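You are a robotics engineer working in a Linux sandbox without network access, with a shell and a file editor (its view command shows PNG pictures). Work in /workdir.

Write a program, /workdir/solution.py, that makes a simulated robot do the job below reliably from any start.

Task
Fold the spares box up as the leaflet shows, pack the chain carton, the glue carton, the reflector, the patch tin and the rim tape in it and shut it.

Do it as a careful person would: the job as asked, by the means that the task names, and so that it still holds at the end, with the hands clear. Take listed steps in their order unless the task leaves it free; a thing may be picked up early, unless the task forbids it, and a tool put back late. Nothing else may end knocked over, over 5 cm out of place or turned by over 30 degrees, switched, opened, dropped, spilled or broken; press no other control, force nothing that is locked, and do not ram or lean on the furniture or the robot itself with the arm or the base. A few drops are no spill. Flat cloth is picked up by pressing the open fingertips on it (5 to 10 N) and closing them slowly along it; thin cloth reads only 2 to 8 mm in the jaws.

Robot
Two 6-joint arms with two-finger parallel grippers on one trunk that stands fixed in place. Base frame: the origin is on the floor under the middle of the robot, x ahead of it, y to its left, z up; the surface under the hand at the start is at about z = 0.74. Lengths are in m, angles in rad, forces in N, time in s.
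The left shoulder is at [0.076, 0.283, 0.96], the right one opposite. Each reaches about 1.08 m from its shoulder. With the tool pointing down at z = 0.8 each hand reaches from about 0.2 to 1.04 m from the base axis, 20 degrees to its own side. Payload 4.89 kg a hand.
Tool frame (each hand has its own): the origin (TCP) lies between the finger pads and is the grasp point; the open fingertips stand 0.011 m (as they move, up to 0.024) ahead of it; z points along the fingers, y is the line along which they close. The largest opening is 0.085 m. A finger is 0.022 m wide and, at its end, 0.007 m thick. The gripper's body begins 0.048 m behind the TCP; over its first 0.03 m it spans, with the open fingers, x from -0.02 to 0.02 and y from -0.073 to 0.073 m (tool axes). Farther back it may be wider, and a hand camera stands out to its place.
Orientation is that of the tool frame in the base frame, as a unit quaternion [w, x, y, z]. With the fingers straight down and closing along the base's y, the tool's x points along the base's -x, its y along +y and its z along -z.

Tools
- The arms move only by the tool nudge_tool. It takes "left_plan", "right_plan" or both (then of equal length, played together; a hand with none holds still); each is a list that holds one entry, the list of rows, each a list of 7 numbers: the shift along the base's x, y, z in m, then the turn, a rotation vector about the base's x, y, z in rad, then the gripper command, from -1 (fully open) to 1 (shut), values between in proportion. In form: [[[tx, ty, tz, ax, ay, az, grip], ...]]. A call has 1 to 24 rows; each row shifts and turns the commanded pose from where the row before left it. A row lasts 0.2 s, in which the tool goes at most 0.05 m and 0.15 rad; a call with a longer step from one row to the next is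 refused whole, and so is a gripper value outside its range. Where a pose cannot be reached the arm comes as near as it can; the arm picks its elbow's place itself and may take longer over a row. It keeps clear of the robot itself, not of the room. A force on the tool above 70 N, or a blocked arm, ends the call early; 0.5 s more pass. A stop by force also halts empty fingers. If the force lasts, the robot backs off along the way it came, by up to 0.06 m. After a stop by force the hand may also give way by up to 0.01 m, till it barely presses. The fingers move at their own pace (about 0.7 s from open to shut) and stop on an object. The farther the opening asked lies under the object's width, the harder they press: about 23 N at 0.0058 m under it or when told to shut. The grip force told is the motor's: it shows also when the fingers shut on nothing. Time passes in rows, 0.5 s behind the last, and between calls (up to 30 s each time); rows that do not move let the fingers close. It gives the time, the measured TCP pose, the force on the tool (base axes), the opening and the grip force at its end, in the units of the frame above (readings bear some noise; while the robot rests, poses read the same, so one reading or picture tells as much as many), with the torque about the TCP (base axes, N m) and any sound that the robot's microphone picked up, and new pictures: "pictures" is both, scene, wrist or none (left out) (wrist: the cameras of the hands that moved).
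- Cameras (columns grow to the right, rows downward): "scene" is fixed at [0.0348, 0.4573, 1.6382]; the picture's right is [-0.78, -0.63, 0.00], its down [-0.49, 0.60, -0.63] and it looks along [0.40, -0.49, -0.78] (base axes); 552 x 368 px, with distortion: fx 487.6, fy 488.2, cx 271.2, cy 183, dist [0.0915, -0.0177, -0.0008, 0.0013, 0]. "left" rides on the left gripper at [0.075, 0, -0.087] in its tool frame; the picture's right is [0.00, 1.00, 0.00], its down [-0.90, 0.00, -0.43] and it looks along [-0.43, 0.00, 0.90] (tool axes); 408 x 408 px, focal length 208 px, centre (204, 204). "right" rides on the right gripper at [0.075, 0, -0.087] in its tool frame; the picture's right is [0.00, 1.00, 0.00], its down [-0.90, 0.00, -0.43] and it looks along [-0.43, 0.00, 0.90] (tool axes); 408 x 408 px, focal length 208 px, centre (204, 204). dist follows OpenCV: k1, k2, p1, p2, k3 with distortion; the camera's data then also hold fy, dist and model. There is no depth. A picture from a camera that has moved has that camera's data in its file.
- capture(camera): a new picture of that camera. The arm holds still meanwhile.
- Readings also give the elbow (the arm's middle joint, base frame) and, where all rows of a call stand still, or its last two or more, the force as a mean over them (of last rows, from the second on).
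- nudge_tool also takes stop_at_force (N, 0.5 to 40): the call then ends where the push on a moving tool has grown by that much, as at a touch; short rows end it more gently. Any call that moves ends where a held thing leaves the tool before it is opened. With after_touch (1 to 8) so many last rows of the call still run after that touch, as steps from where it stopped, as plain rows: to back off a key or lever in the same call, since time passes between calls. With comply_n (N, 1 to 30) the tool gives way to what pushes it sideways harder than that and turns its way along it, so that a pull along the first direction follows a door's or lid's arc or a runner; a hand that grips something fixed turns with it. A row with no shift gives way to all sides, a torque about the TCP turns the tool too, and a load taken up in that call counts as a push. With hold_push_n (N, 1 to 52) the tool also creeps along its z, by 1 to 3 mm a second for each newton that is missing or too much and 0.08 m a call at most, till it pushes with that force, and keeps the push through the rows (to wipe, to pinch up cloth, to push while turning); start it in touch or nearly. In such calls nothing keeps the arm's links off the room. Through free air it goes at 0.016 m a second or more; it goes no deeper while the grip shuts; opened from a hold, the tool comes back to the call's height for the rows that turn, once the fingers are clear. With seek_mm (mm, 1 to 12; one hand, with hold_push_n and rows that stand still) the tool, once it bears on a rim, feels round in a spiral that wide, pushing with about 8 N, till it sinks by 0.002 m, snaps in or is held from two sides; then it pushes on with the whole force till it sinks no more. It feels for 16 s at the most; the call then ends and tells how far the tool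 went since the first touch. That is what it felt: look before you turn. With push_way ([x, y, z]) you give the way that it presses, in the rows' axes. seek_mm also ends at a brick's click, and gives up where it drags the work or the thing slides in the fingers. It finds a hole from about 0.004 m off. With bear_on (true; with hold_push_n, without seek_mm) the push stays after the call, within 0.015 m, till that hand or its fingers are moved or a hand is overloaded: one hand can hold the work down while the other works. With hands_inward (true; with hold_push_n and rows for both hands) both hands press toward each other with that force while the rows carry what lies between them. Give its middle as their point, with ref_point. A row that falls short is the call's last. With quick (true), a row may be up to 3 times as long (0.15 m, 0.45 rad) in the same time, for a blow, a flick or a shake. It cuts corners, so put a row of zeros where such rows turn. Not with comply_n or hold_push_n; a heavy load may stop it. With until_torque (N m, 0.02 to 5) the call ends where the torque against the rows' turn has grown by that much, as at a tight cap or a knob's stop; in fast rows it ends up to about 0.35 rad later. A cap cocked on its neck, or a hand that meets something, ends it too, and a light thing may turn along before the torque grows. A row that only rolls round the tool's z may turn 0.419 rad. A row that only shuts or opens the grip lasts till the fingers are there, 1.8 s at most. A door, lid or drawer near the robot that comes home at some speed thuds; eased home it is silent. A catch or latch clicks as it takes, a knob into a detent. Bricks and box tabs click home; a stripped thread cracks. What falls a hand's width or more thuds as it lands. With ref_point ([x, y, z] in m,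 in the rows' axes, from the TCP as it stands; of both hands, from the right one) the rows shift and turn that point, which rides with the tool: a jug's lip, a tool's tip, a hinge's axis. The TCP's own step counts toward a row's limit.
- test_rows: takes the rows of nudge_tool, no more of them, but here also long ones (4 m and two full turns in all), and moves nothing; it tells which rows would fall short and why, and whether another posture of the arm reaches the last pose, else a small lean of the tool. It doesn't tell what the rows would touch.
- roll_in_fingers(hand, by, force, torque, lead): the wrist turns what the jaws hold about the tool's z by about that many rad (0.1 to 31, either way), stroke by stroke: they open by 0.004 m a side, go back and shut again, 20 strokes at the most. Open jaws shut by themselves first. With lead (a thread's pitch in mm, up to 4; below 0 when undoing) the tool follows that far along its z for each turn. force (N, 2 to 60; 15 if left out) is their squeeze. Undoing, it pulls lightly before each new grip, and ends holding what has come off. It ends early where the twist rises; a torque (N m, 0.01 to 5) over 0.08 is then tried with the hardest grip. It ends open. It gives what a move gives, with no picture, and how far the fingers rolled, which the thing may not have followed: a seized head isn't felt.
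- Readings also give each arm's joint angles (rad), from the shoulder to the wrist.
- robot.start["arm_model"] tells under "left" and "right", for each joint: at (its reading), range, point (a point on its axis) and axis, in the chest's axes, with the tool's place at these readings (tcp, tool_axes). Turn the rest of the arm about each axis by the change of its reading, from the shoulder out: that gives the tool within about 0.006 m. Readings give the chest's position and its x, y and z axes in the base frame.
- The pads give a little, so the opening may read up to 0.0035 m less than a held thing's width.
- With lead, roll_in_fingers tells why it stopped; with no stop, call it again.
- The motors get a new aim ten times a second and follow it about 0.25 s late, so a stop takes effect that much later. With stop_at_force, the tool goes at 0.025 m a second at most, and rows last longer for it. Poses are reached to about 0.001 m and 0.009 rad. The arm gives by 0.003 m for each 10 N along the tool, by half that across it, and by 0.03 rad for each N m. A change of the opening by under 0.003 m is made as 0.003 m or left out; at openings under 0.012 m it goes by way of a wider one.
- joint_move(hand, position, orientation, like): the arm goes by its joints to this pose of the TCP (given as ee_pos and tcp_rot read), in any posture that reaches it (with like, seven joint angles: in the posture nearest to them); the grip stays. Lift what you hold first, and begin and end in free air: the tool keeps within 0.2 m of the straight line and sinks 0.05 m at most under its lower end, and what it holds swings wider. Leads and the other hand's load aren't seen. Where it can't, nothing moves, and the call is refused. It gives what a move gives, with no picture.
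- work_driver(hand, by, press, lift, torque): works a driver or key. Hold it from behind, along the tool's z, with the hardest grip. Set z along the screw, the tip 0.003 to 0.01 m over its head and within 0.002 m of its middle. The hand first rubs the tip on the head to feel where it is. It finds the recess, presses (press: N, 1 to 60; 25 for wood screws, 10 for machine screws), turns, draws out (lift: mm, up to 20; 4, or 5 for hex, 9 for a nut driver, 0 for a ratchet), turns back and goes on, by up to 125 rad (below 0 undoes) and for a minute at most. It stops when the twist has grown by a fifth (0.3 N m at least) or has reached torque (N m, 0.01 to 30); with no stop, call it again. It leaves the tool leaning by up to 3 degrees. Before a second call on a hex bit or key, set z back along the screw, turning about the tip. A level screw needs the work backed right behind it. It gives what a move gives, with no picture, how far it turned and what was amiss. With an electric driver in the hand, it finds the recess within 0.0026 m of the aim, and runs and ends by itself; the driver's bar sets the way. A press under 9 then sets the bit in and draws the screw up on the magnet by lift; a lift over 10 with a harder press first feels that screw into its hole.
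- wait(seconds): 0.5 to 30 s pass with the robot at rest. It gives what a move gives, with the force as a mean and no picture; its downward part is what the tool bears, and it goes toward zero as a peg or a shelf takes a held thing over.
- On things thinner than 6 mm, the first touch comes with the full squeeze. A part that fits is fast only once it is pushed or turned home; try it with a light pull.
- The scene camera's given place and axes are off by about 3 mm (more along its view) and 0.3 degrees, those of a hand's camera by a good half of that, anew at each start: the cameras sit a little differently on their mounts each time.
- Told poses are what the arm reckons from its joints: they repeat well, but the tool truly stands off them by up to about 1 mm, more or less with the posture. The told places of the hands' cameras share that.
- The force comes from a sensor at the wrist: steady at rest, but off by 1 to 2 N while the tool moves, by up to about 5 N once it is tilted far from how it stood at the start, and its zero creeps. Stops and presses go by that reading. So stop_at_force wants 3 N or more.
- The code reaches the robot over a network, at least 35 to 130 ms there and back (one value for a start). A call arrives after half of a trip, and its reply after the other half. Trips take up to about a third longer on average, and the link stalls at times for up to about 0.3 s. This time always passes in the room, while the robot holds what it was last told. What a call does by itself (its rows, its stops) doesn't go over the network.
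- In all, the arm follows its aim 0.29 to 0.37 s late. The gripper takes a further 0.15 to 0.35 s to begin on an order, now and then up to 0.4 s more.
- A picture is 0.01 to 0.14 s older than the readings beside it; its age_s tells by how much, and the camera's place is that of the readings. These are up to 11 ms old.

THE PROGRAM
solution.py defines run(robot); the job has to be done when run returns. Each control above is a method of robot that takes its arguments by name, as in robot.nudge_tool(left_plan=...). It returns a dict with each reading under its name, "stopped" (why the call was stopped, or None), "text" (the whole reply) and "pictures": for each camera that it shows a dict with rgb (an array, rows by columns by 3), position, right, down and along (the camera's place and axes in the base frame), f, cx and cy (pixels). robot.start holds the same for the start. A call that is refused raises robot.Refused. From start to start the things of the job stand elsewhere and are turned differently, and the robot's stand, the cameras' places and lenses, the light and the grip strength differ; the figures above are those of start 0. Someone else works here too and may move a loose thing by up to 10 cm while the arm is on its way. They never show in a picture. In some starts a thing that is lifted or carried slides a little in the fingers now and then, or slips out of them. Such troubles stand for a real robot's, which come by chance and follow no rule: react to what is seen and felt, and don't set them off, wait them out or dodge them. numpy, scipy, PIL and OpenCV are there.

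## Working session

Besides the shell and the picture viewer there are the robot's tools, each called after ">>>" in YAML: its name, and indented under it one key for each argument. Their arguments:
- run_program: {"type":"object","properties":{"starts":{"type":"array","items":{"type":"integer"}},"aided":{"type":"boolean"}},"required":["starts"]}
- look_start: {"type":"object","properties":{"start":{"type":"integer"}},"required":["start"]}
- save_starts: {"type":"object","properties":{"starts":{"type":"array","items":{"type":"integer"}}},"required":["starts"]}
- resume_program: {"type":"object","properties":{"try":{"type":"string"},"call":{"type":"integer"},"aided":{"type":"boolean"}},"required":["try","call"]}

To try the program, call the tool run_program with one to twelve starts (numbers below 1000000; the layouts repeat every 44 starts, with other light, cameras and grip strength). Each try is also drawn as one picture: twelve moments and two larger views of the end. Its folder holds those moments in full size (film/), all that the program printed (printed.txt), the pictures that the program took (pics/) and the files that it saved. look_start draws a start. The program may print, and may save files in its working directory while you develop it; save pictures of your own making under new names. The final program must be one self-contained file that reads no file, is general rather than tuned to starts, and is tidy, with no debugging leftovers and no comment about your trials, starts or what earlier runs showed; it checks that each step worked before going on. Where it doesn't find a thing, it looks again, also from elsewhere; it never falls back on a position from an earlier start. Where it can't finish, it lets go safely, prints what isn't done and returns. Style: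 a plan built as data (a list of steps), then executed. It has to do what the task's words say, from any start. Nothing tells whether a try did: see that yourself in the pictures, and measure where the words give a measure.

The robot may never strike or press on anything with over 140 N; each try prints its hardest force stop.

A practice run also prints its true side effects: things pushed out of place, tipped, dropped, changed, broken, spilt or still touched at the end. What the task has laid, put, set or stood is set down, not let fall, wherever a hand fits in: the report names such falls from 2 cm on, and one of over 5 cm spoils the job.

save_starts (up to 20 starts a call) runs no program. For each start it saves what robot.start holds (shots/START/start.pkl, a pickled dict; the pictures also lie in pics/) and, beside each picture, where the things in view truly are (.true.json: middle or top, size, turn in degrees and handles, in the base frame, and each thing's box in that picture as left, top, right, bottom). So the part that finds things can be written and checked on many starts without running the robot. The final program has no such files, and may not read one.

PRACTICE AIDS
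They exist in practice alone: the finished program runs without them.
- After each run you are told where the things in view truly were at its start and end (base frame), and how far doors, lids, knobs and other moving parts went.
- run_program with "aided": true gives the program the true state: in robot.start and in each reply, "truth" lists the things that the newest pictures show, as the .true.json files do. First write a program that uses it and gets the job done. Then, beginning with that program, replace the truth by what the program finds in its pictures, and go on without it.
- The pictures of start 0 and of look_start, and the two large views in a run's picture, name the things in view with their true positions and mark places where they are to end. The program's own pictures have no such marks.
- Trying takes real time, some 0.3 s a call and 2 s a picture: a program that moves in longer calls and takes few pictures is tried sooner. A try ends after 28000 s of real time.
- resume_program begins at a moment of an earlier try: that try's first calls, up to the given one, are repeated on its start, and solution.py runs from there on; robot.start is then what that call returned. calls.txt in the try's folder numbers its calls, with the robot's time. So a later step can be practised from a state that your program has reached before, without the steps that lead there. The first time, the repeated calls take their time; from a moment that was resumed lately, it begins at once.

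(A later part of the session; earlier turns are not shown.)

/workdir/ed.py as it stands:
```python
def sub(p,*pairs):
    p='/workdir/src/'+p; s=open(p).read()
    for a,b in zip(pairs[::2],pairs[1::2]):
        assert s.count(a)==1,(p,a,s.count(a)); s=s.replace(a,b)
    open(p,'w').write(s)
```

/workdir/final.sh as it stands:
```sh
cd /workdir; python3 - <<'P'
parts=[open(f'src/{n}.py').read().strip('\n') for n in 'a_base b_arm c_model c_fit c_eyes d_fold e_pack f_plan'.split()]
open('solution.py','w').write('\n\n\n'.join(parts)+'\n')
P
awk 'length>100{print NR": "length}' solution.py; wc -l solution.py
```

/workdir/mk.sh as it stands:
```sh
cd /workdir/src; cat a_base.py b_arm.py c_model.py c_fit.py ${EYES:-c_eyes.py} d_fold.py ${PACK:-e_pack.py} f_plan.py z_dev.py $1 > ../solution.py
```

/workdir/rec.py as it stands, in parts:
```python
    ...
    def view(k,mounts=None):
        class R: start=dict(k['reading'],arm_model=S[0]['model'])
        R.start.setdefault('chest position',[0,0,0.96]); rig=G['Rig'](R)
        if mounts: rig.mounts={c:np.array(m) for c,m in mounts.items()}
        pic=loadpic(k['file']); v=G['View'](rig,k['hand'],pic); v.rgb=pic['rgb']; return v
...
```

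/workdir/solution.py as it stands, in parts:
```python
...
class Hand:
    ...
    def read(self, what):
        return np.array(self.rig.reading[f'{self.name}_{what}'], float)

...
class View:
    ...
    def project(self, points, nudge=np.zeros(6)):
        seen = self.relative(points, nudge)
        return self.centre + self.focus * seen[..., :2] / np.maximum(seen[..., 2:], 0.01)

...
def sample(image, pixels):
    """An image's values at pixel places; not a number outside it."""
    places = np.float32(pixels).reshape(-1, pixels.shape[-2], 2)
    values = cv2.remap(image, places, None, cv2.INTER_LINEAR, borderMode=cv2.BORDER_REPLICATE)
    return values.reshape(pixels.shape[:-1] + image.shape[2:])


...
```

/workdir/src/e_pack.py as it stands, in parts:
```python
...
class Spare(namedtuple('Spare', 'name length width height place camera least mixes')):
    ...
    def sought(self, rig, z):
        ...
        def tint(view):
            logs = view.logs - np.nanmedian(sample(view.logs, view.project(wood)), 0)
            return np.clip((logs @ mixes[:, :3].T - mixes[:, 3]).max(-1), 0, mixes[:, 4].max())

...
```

```bash
cd /workdir; cp -r src src_063; python3 - <<'P'
from ed import sub
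sub('e_pack.py', """            logs = view.logs - np.nanmedian(sample(view.logs, view.project(wood)), 0)
""", """            tones = [*sample(view.logs, view.project(wood)), np.nanmedian(view.logs, (0, 1))]
            logs = view.logs - np.nanmedian(tones, 0)
""")
P
sh final.sh; python3 -c "import ast;ast.parse(open('solution.py').read())"; python3 -m pyflakes solution.py 2>&1 | head; cat src/d_fold.py
```

```text
1826 solution.py
python3.13: No module named pyflakes
# ---------------------------------------------------------------- folding

def edge_points(*corners):
    """Points along a chain of straight card edges."""
    return np.vstack([np.linspace(a, b, 12) for a, b in zip(corners, corners[1:])])


# The top edges that a hand has to keep clear of, and heights at which it passes over the box.
SIDES = np.vstack([edge_points([s * 45, -EAR, 53], [s * SIDE, -EAR, 53], [s * SIDE, EAR, 53],
                               [s * 45, EAR, 53]) for s in (-1, 1)])
TRAY = np.vstack([SIDES, edge_points([-SIDE, -85, 57], [SIDE, -85, 57])])
OVER_TRAY, OVER_LID = 110, 160


def height_of(rig, name):
    """How high a panel of the box reaches."""
    return panels(rig.folds)[name][..., 2].max()


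def check_pinch(hand, name):
    if not 1.5 < hand.opening() < 6:
        raise Missed(f'the {name} is not between the fingers')


class Step:
    """One step of the plan, with the ways in which it can be done.

    One hand works while the other, if the step has pins, holds the box down at one of them,
    clear of the card's edges. Fingertips pass over the box at the headroom's height.
    """
    title, name, folds, pins, card, headroom = '', '', {}, (), SIDES, OVER_LID

    def __init__(self, number):
        self.number = number

    def ways(self):
        """The variants of the step, each as the arguments of the methods below."""
        raise NotImplementedError

    def spots(self, *way):
        """The spots that the working hand must reach, in their order."""
        raise NotImplementedError

    def helper_spots(self, *way):
        """Spots for the other hand, and where the working hand is meanwhile."""
        return None

    def allows(self, hand, pin, *way):
        """Whether this hand may work while the other holds there; the arms must not cross."""
        return (pin[1] > FRONT) if hand.name == 'left' else (pin[1] < BACK)

    def suits(self, rig, hand):
        """Whether this hand reaches what the step needs away from the box."""
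        return True

    def do(self, rig, hand, *way):
        """Do the step, with the box already held if it has to be."""
        raise NotImplementedError

    def guesses(self, rig):
        """The box's folds if this step has worked, and if it has only worked in part."""
        return [{**rig.folds, **{name: share * angle + (1 - share) * rig.folds.get(name, 0)
                                 for name, angle in self.folds.items()}}
                for share in (1, 0.6, 0.3, 0)]

    def worked(self, folds):
        """Whether the angles that were seen are near enough to those wanted."""
        return folds[self.name] > self.folds[self.name] - 18

    def check(self, rig, hand):
        """Look whether the box has its new shape, in doubt from a second side."""
        seen = look(rig, hand, guesses=self.guesses(rig)).angles
        if not self.worked(seen):
            camera = hand.pose()[1][:, 0] @ rig.box.axes
            go_looking(rig, hand, 40 * Y, np.cross(camera, Z) * hand.arm.side)
            seen = look(rig, hand, stay=True, guesses=self.guesses(rig)).angles
        if not self.worked(seen):
            raise Missed(f'the {self.name} is not folded far enough')
        rig.folds.update({name: angle if abs(seen[name] - angle) < 8 else seen[name]
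                          for name, angle in self.folds.items()})

    def take_stock(self, rig):
        """Look how a miss has left the box."""
        seen = look(rig, rig.right, guesses=self.guesses(rig)).angles
        rig.folds.update({name: seen[name] for name in self.folds})


class Crease(namedtuple('Crease', 'name at out width camera')):
    """A panel, the point of its crease where a finger works, and the way it lies out."""

    def spot(self, out, z):
        """An upright finger whose inner side is so far out from the crease."""
        return Spot(np.r_[self.at, z] + self.out * (out + FINGER), -Z, self.camera)

    def at_edge(self, angle):
        """The finger's side against the panel's free edge."""
        c, s = cos_sin(angle)
        return self.spot(self.width * c + CARD / 2 * s, max(2, self.width * s - 13))

    def on_face(self, angle, out=-13):
        """The fingertip on the panel's outer face, so far out from its free edge."""
        c, s = cos_sin(angle)
        radius = self.width + out
        return self.spot(radius * c + CARD / 2 * s, radius * s + CARD / 2 * (1 - c))

    def outside(self, z):
        """The finger just beyond the free edge of the flat panel."""
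        return self.spot(self.width + 6, z)

    def catch(self, hand, force, lift):
        """Press a fingertip on the flat panel's cut edge; return give, height and zero force."""
        hand.travel(self.outside(14))
        table = hand.touch(self.outside(-1.5))
        if table is not None and table > 2:
            return None
        z = (0.2 if table is None else table + 0.1) + lift
        hand.move(self.outside(z))
        hand.rig.wait(0.5)
        zero, give = hand.force(), 0.0
        while give < 16:
            hand.move(self.spot(self.width - give, z), step=2)
            missing = force - (hand.force() - zero) @ self.out
            if missing < 1.2:
                return give, z, zero
            give += min(missing / 2.8, 3)
        return None

    def start(self, hand, top):
        """Lift the flat panel by the friction at its edge, so that it stays a little raised."""
        rig = hand.rig
        for force, lift in ((17, 0), (20, 0), (20, 0.7), (22, -0.3)):
            if height_of(rig, self.name) > 18:
                hand.travel(self.outside(2.5))
                return
            hand.other.bear(5 * self.out)
            caught = self.catch(hand, force, lift)
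            if caught:
                give, z, zero = caught

                def arc(angle, extra=0):
                    c, s = cos_sin(angle)
                    return self.spot((self.width + extra) * c - give, z + (self.width + extra) * s)

                slow = np.degrees(np.arange(1, 21) / self.width)
                hand.move(*map(arc, slow))
                rig.wait(0.5)
                engaged = np.linalg.norm(hand.force() - zero) > 3.5
                hand.move(*map(arc, span(slow[-1], top, 2)))
                if engaged:
                    hand.move(arc(top, 8), arc(top - 15, 12), self.outside(2.5), step=10)
                    return
            guesses = [{**rig.folds, self.name: angle} for angle in (0, 25)]
            rig.folds[self.name] = look(rig, hand, guesses=guesses).angles[self.name]
        raise Missed(f'the {self.name} does not come off the table')


class FoldUp(Step):
    """Fold a panel over to the top angle and hold it there, so that it springs back upright."""

    def __init__(self, number, name, points, out, width, top, seconds, rest=90):
        super().__init__(number)
        self.title, self.name = f'fold the {name} up', name
        self.points, self.out, self.width = points, out, width
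        self.top, self.seconds, self.folds = top, seconds, {name: rest}
        if name.endswith('side'):
            self.folds.update({name.replace('side', ear): -35 for ear in ('back ear', 'front ear')})
            self.pins, self.headroom = list(product((0, -30, 30), (-45, -20, 0, 20, 45))), OVER_TRAY
        else:
            self.pins = list(product((0, -25, 25), (180, 205, 230, 250)))
            self.card = np.vstack([SIDES, edge_points(
                [-WING, 170, 47], [-WING, 318, 47], [WING, 318, 47], [WING, 170, 47])])

    def ways(self):
        return [(Crease(self.name, at, self.out, self.width, sign * self.out),)
                for at in self.points for sign in (1, -1)]

    def spots(self, crease):
        return [crease.outside(0), crease.at_edge(60), crease.on_face(120),
                crease.on_face(self.top), crease.on_face(70, 25)]

    def allows(self, hand, pin, crease):
        """The push on the edge must not turn the box about the pin."""
        return abs(np.cross(np.r_[np.subtract(pin, crease.at), 0], self.out)[2]) <= 65

    def do(self, rig, hand, crease):
        crease.start(hand, 43)
        hand.move(*map(crease.at_edge, span(14, 90, 7)), step=5)
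        hand.move(*map(crease.on_face, span(95, self.top, 4.5)))
        rig.wait(self.seconds)
        hand.move(*map(crease.on_face, span(self.top, 72, 8)), crease.on_face(70, 0),
                  crease.on_face(70, 25))


class FoldEar(Step):
    """Swing an ear in with a leaning finger, low down so that its side wall stays up."""
    pins = list(product((0, -30, 30), (-45, -20, 0, 20, 45, -180, 200, 260)))
    headroom = OVER_TRAY

    def __init__(self, number, side, end):
        super().__init__(number)
        self.name = f'{side} {end} ear'
        self.title, self.folds = f'fold the {self.name} in', {self.name: 91, f'{side} side': 87}
        self.corner = np.array([1 if side == 'near' else -1, 1 if end == 'back' else -1, 1])

    def ways(self):
        return [(1,), (-1,)]

    def spot(self, angle, camera, z=9.5):
        """The finger on the ear's outer face, with the ear at that angle."""
        normal, along = self.corner * heading(angle), self.corner * heading(angle + 90)
        tip = self.corner * [SIDE, EAR, z] + 46 * along + (FINGER + 2) * normal
        facing = self.corner * heading(np.clip(angle, 10, 160))
        return Spot(tip, -Z - np.interp(angle, [-30, 10], [0, 0.2]) * normal, camera * facing)

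    def spots(self, camera):
        return [self.spot(angle, camera) for angle in (-65, -20, 10, 40, 70, 100, 135, 165, 78)]

    def do(self, rig, hand, camera):
        hand.other.bear()
        hand.travel(self.spot(-65, camera))
        hand.move(*(self.spot(angle, camera) for angle in span(-55, 165, 6)), step=8)
        rig.wait(1.5)
        hand.move(*(self.spot(angle, camera) for angle in span(165, 80, 7)),
                  self.spot(78, camera, 30), self.spot(78, camera, 70), step=10)


class CurlFront(Step):
    """Raise the front wall, with the wall top and the inner wall curled over it."""
    title, name, headroom = 'fold the front wall up', 'front wall', OVER_TRAY
    folds = {'front wall': 42, 'wall top': 6, 'inner wall': 46}
    pins = list(product((0, -30, 30), (0, 20, 45)))
    card = np.vstack([SIDES, edge_points([-SIDE, -40, 55], [SIDE, -40, 55])])

    def ways(self):
        return [(Crease('inner wall', (x, KNEE), -Y, 55, sign * Y),)
                for x in (0, 20, -20) for sign in (-1, 1)]

    @staticmethod
    def on_inner_wall(crease, wall, bend):
        """The fingertip on the inner wall, with the front wall and the roll at these angles."""
        out, z, _ = (WALL * heading(wall) + WALL_TOP * heading(wall + bend / 2)
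                     + 33 * heading(wall + bend) + CARD / 2 * heading(wall + bend - 90))
        return crease.spot(out + KNEE - FRONT, z + CARD / 2)

    def spots(self, crease):
        return [crease.outside(0), self.on_inner_wall(crease, 75, 107),
                self.on_inner_wall(crease, 22, 40)]

    def do(self, rig, hand, crease):
        crease.start(hand, 36)
        hand.move(*(crease.spot(out, z) for out, z in (
            (55, 2), (53, 6), (49, 14), (43, 22), (34, 30), (22, 36), (12, 39), (2, 41))), step=3)
        hand.move(*(self.on_inner_wall(crease, wall, 88 + wall / 4) for wall in span(6, 75, 3)),
                  step=4)
        rig.wait(1)
        hand.move(*(self.on_inner_wall(crease, *angles)
                    for angles in ((60, 85), (45, 65), (30, 50), (22, 40))), step=8)


class LockFront(Step):
    """Pinch the inner wall down over the ears, and press on the wall top till its tabs click.

    They slide to their slots as the pinch eases, and slide back only under a light press.
    """
    title, headroom = 'fold the wall top over and the inner wall down', OVER_TRAY
    folds = {'near side': 89, 'far side': 89, 'front wall': 91, 'wall top': 86, 'inner wall': 94}
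    pins, card = CurlFront.pins, CurlFront.card

    def ways(self):
        return list(product((1, -1), (Y, -Y)))

    @staticmethod
    def jaws(side, y, z, lean, gap):
        """Jaws across the wall near one of its ends, the outer finger's tip at y and z."""
        c, s = cos_sin(lean)
        return Spot(np.array([60 * side, y + gap / 2 * c, z + gap / 2 * s]), s * Y - c * Z,
                    side * X, gap)

    def on_wall(self, side, angle, lean, gap):
        """Jaws with the outer finger on the front wall, which stands at that angle."""
        c, s = cos_sin(angle)
        y, z = FRONT - 45 * c - CARD / 2 * s, 45 * s + CARD / 2 * (1 - c)
        return self.jaws(side, y, z, lean, gap)

    @staticmethod
    def on_top(side, camera, z):
        """The helper's finger over the wall top, near the other end."""
        return Spot(np.array([-70 * side, -85, z]), 0.47 * side * X - Z, camera)

    def spots(self, side, _):
        start = self.jaws(side, -190, 56, 50, 85)
        return [raised(start, 140), start, self.jaws(side, -152, 24, 50, 85),
                self.on_wall(side, 88, 60, 85), self.on_wall(side, 88, 0, 44)]

    def helper_spots(self, side, camera):
        return ([self.on_top(side, camera, z) for z in (45, 90)],
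                [self.jaws(side, -93.5, 22, 0, 25)])

    def pinch_low(self, hand, side):
        """Push the inner wall's foot home where its tabs have caught on the floor."""
        hand.move(self.jaws(side, -94, 27, 0, 36), step=4)
        hand.move(self.jaws(side, -94, 8, 0, 36), step=4)
        for gap in (28, 22, 16, 12):
            hand.move(self.jaws(side, -93.5, 8, 0, gap), step=2)
        hand.move(self.jaws(side, -90.9, 8, 0, 5))
        hand.rig.wait(0.5)

    def do(self, rig, hand, side, camera):
        hand.travel(self.jaws(side, -190, 56, 50, 85), height=140)
        hand.move(self.jaws(side, -152, 24, 50, 85), step=20)
        hand.move(*(self.on_wall(side, angle, 50 + (angle - 35) / 5.3, 85)
                    for angle in span(35, 88, 6)), step=8)
        for gap in (66, 46):
            hand.move(self.on_wall(side, 88, 60, gap), step=4)
        hand.move(*(self.on_wall(side, 88, lean, 44) for lean in span(50, 0, 10)))
        for gap, z in ((33, 36), (23, 27), (13, 22)):
            hand.move(self.jaws(side, -93.5, z, 0, gap), step=4)
        hand.move(self.jaws(side, -90.9, 21, 0, 5))
        rig.wait(0.5)
        if hand.opening() > 12:
            self.pinch_low(hand, side)
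        if not 6 < hand.opening() < 13:
            raise Missed('the inner wall is not folded down')
        hand.other.travel(self.on_top(side, camera, 72), height=90)
        for depth, gap in ((46, 13), (44, 20), (46, 13), (43, 25), (45, 16)):
            hand.other.move(self.on_top(side, camera, depth), step=2)
            hand.grip(gap)
            if rig.clicks >= 2:
                break
            hand.other.move(self.on_top(side, camera, 54), step=2)
            hand.grip(5)
        hand.grip(25)
        hand.other.rise()
        hand.rise()

    def check(self, rig, hand):
        if rig.clicks < 2:
            raise Missed('the tabs did not click into their slots')
        rig.folds.update(self.folds)
        rig.locked = set(rig.folds) - {'back wall', 'lid'}


class SwingLid(Step):
    """A step that swings the lid, which has to end up turned by the least angle in all.

    The stages are angles of the back wall and the lid at which it may come to rest.
    """
    stages, least = (), 0

    def guesses(self, rig):
        return [{**rig.folds, **self.folds, 'back wall': wall, 'lid': lid}
                for wall, lid in self.stages]

    def worked(self, folds):
        return folds['back wall'] + folds['lid'] > self.least


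class RaiseBack(SwingLid):
    """Raise the lid's end, take it by the flap and swing the back wall upright with it.

    The lid's weight pulls the wall down again until the box is shut.
    """
    title, name = 'fold the back wall up', 'back wall'
    folds = {'back wall': 11, 'lid': 9, 'flap': 9}
    stages, least = ((11, 9), (23, 12), (2, 8), (0, 0)), 8
    pins = list(product((0, -30, 30), (-20, 0, 20)))
    card = np.vstack([TRAY, *(edge_points(*panels({'back wall': wall, 'lid': 10})[name][0])
                              for wall in (60, 90) for name in ('lid', 'near wing', 'far wing'))])

    def ways(self):
        return [(Crease('lid', (0, BACK + WALL), Y, LID + 44.8, sign * Y), camera)
                for sign in (1, -1) for camera in (X, -X)]

    @staticmethod
    def jaws(y, z, camera, gap):
        """Jaws that lean over the lid's end, the lower finger's tip at y and z."""
        c, s = cos_sin(42)
        return Spot(np.array([0, y - gap / 2 * s, z + gap / 2 * c]), -c * Y - s * Z, camera, gap)

    @staticmethod
    def on_flap(wall, camera, gap=0):
        """Jaws on the flap, with the back wall at that angle."""
        lid = wall + 10
        flap = lid + np.interp(wall, [0, 90], [32, 0])
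        y, z, _ = WALL * heading(wall) + (LID - wall / 60) * heading(lid) + 22 * heading(flap)
        c, s = cos_sin(flap)
        return Spot(np.array([0, BACK + y, CARD / 2 + z]), -c * Y - s * Z, camera, gap)

    def spots(self, crease, camera):
        return [crease.outside(0), crease.at_edge(42), self.jaws(380, 12, camera, 60),
                *(self.on_flap(wall, camera) for wall in (0, 30, 60, 90)),
                self.jaws(380, 40, camera, 60)]

    def do(self, rig, hand, crease, camera):
        rig.headroom = self.headroom
        crease.start(hand, 42)
        z = max(12, height_of(rig, 'flap') - 30)
        hand.travel(self.jaws(380, z, camera, 60))
        hand.move(self.jaws(338 - (z - 12) / 3, z, camera, 60), self.on_flap(0, camera, 60), step=8)
        hand.grip(0)
        check_pinch(hand, 'flap')
        hand.move(*(self.on_flap(wall, camera) for wall in span(2, 90, 3)), step=15)
        rig.wait(2)
        check_pinch(hand, 'flap')
        hand.move(*(self.on_flap(wall, camera) for wall in span(90, 6, 3)), step=15)
        hand.grip(60)
        hand.move(self.jaws(390, 45, camera, 60), step=15)


class LiftLid(SwingLid):
    """Swing the lid up by a wing and back, so that it stays high enough to get under it."""
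    title, name = 'lift the lid', 'lid'
    folds = {'back wall': 14, 'lid': 7}
    stages, least = ((14, 7), (25, 12), (7, 4), (0, 0)), 10

    def ways(self):
        return list(product((WING, -WING), (1, -1)))

    @staticmethod
    def on_wing(x, camera, angle, gap=0, height=22):
        """Jaws on a wing, with the lid at that angle to the table."""
        y, z, _ = WALL * heading(0.85 * angle) + 90 * heading(angle) + height * heading(angle + 90)
        c, s = cos_sin(angle - 42)
        tip = np.array([x, BACK + y, CARD / 2 + z])
        return Spot(tip, s * Y - c * Z, camera * (c * Y + s * Z), gap)

    def spots(self, *way):
        swing = [self.on_wing(*way, angle) for angle in (0, 45, 88)]
        return [self.on_wing(*way, 0, 30, 70), *swing, self.on_wing(*way, 22, 30, 70)]

    def do(self, rig, hand, *way):
        look(rig, hand)
        hand.travel(self.on_wing(*way, 0, 30, 70))
        hand.move(self.on_wing(*way, 0, 30), step=10)
        hand.grip(0)
        check_pinch(hand, 'wing')
        hand.move(*(self.on_wing(*way, angle) for angle in span(3, 88, 4)), step=12)
        rig.wait(2)
        check_pinch(hand, 'wing')
        hand.move(*(self.on_wing(*way, angle) for angle in span(88, 22, 4)), step=12)
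        hand.grip(30)
        hand.move(self.on_wing(*way, 22, 30, 70), step=15)


class ShutLid(SwingLid):
    """Swing the lid over with one hand while the other steers the flap in behind the front."""
    title, name = 'shut the lid', 'lid'
    folds = {'back wall': 88, 'lid': 94}
    stages, least = ((88, 94), (88, 82), (88, 73), (82, 60), (65, 50), (50, 45), (14, 7)), 174

    def ways(self):
        return [(x, (-1.2 * x, skew, side)) for skew in (0, 30, -30) for x in (-45, 45)
                for side in (1, -1)]

    @staticmethod
    def on_lid(x, wall, lid):
        """A leaning finger on the lid's outer face, at these angles of the two creases."""
        y, z, _ = (WALL * heading(wall) + 150 * heading(wall + lid)
                   + CARD / 2 * heading(wall + lid - 90))
        c, s = cos_sin(np.interp(wall + lid, [20, 60, 90, 180], [55, 45, 35, 15]))
        return Spot(np.array([x, BACK + y + FINGER * c, CARD / 2 + z - FINGER * s]),
                    -s * Y - c * Z, -Y)

    def behind(self, x, y):
        """The finger low behind the lid, ready to go under it."""
        return self.on_lid(x, 17, 0)._replace(tip=np.array([x, y, 12.0]))

    @staticmethod
    def at_flap(y, x, skew, side):
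        """A leaning finger that has pushed the flap's edge to y, from straight or askew."""
        z = np.interp(y, [-105, -82], [77, 67])
        return Spot(np.array([x, y - FINGER * abs(cos_sin(skew)[1]), z]),
                    1.4 * heading(90 + skew) - Z, side * heading(skew))

    def spots(self, x, *_):
        return [self.behind(x, 350)] + [
            self.on_lid(x, *angles) for angles in ((17, 0), (55, 5), (90, 8), (90, 50), (90, 90))]

    def helper_spots(self, x, guide):
        return ([self.at_flap(y, *guide) for y in (-150, -73)],
                [self.on_lid(x, 90, lid) for lid in (72, 80)])

    def do(self, rig, hand, x, guide):
        hand.other.travel(self.at_flap(-150, *guide))
        look(rig, hand)
        hand.travel(self.behind(x, 350))
        rig.headroom = 240
        hand.move(self.behind(x, 310), self.on_lid(x, 17, 0), step=8)
        hand.move(*(self.on_lid(x, 0.92 * angle, 0.08 * angle) for angle in span(20, 97, 4)),
                  *(self.on_lid(x, 90, lid) for lid in span(10, 30, 4)), step=12)
        if hand.move(*(self.on_lid(x, 90, lid) for lid in span(33, 72, 4)), step=5, guard=10):
            raise Missed('the wings do not go in')
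        hand.other.move(self.at_flap(-110, *guide))
        hand.other.move(*(self.at_flap(y, *guide) for y in (-105, -92)), step=4)
        for y in (-76, -73, -70):
            hand.other.move(self.at_flap(y, *guide), step=4)
            if not hand.move(self.on_lid(x, 90, 78), step=3, guard=14):
                break
            hand.move(self.on_lid(x, 90, 71), step=3)
        else:
            raise Missed('the flap does not go in')
        hand.other.move(self.at_flap(-150, *guide))
        hand.move(self.on_lid(x, 90, 86), self.on_lid(x, 90, 91), step=3, guard=10)
        rig.wait(5)
        hand.move(self.on_lid(x, 90, 86), step=2)
        rig.locked |= set(self.folds)
        hand.other.park()
```

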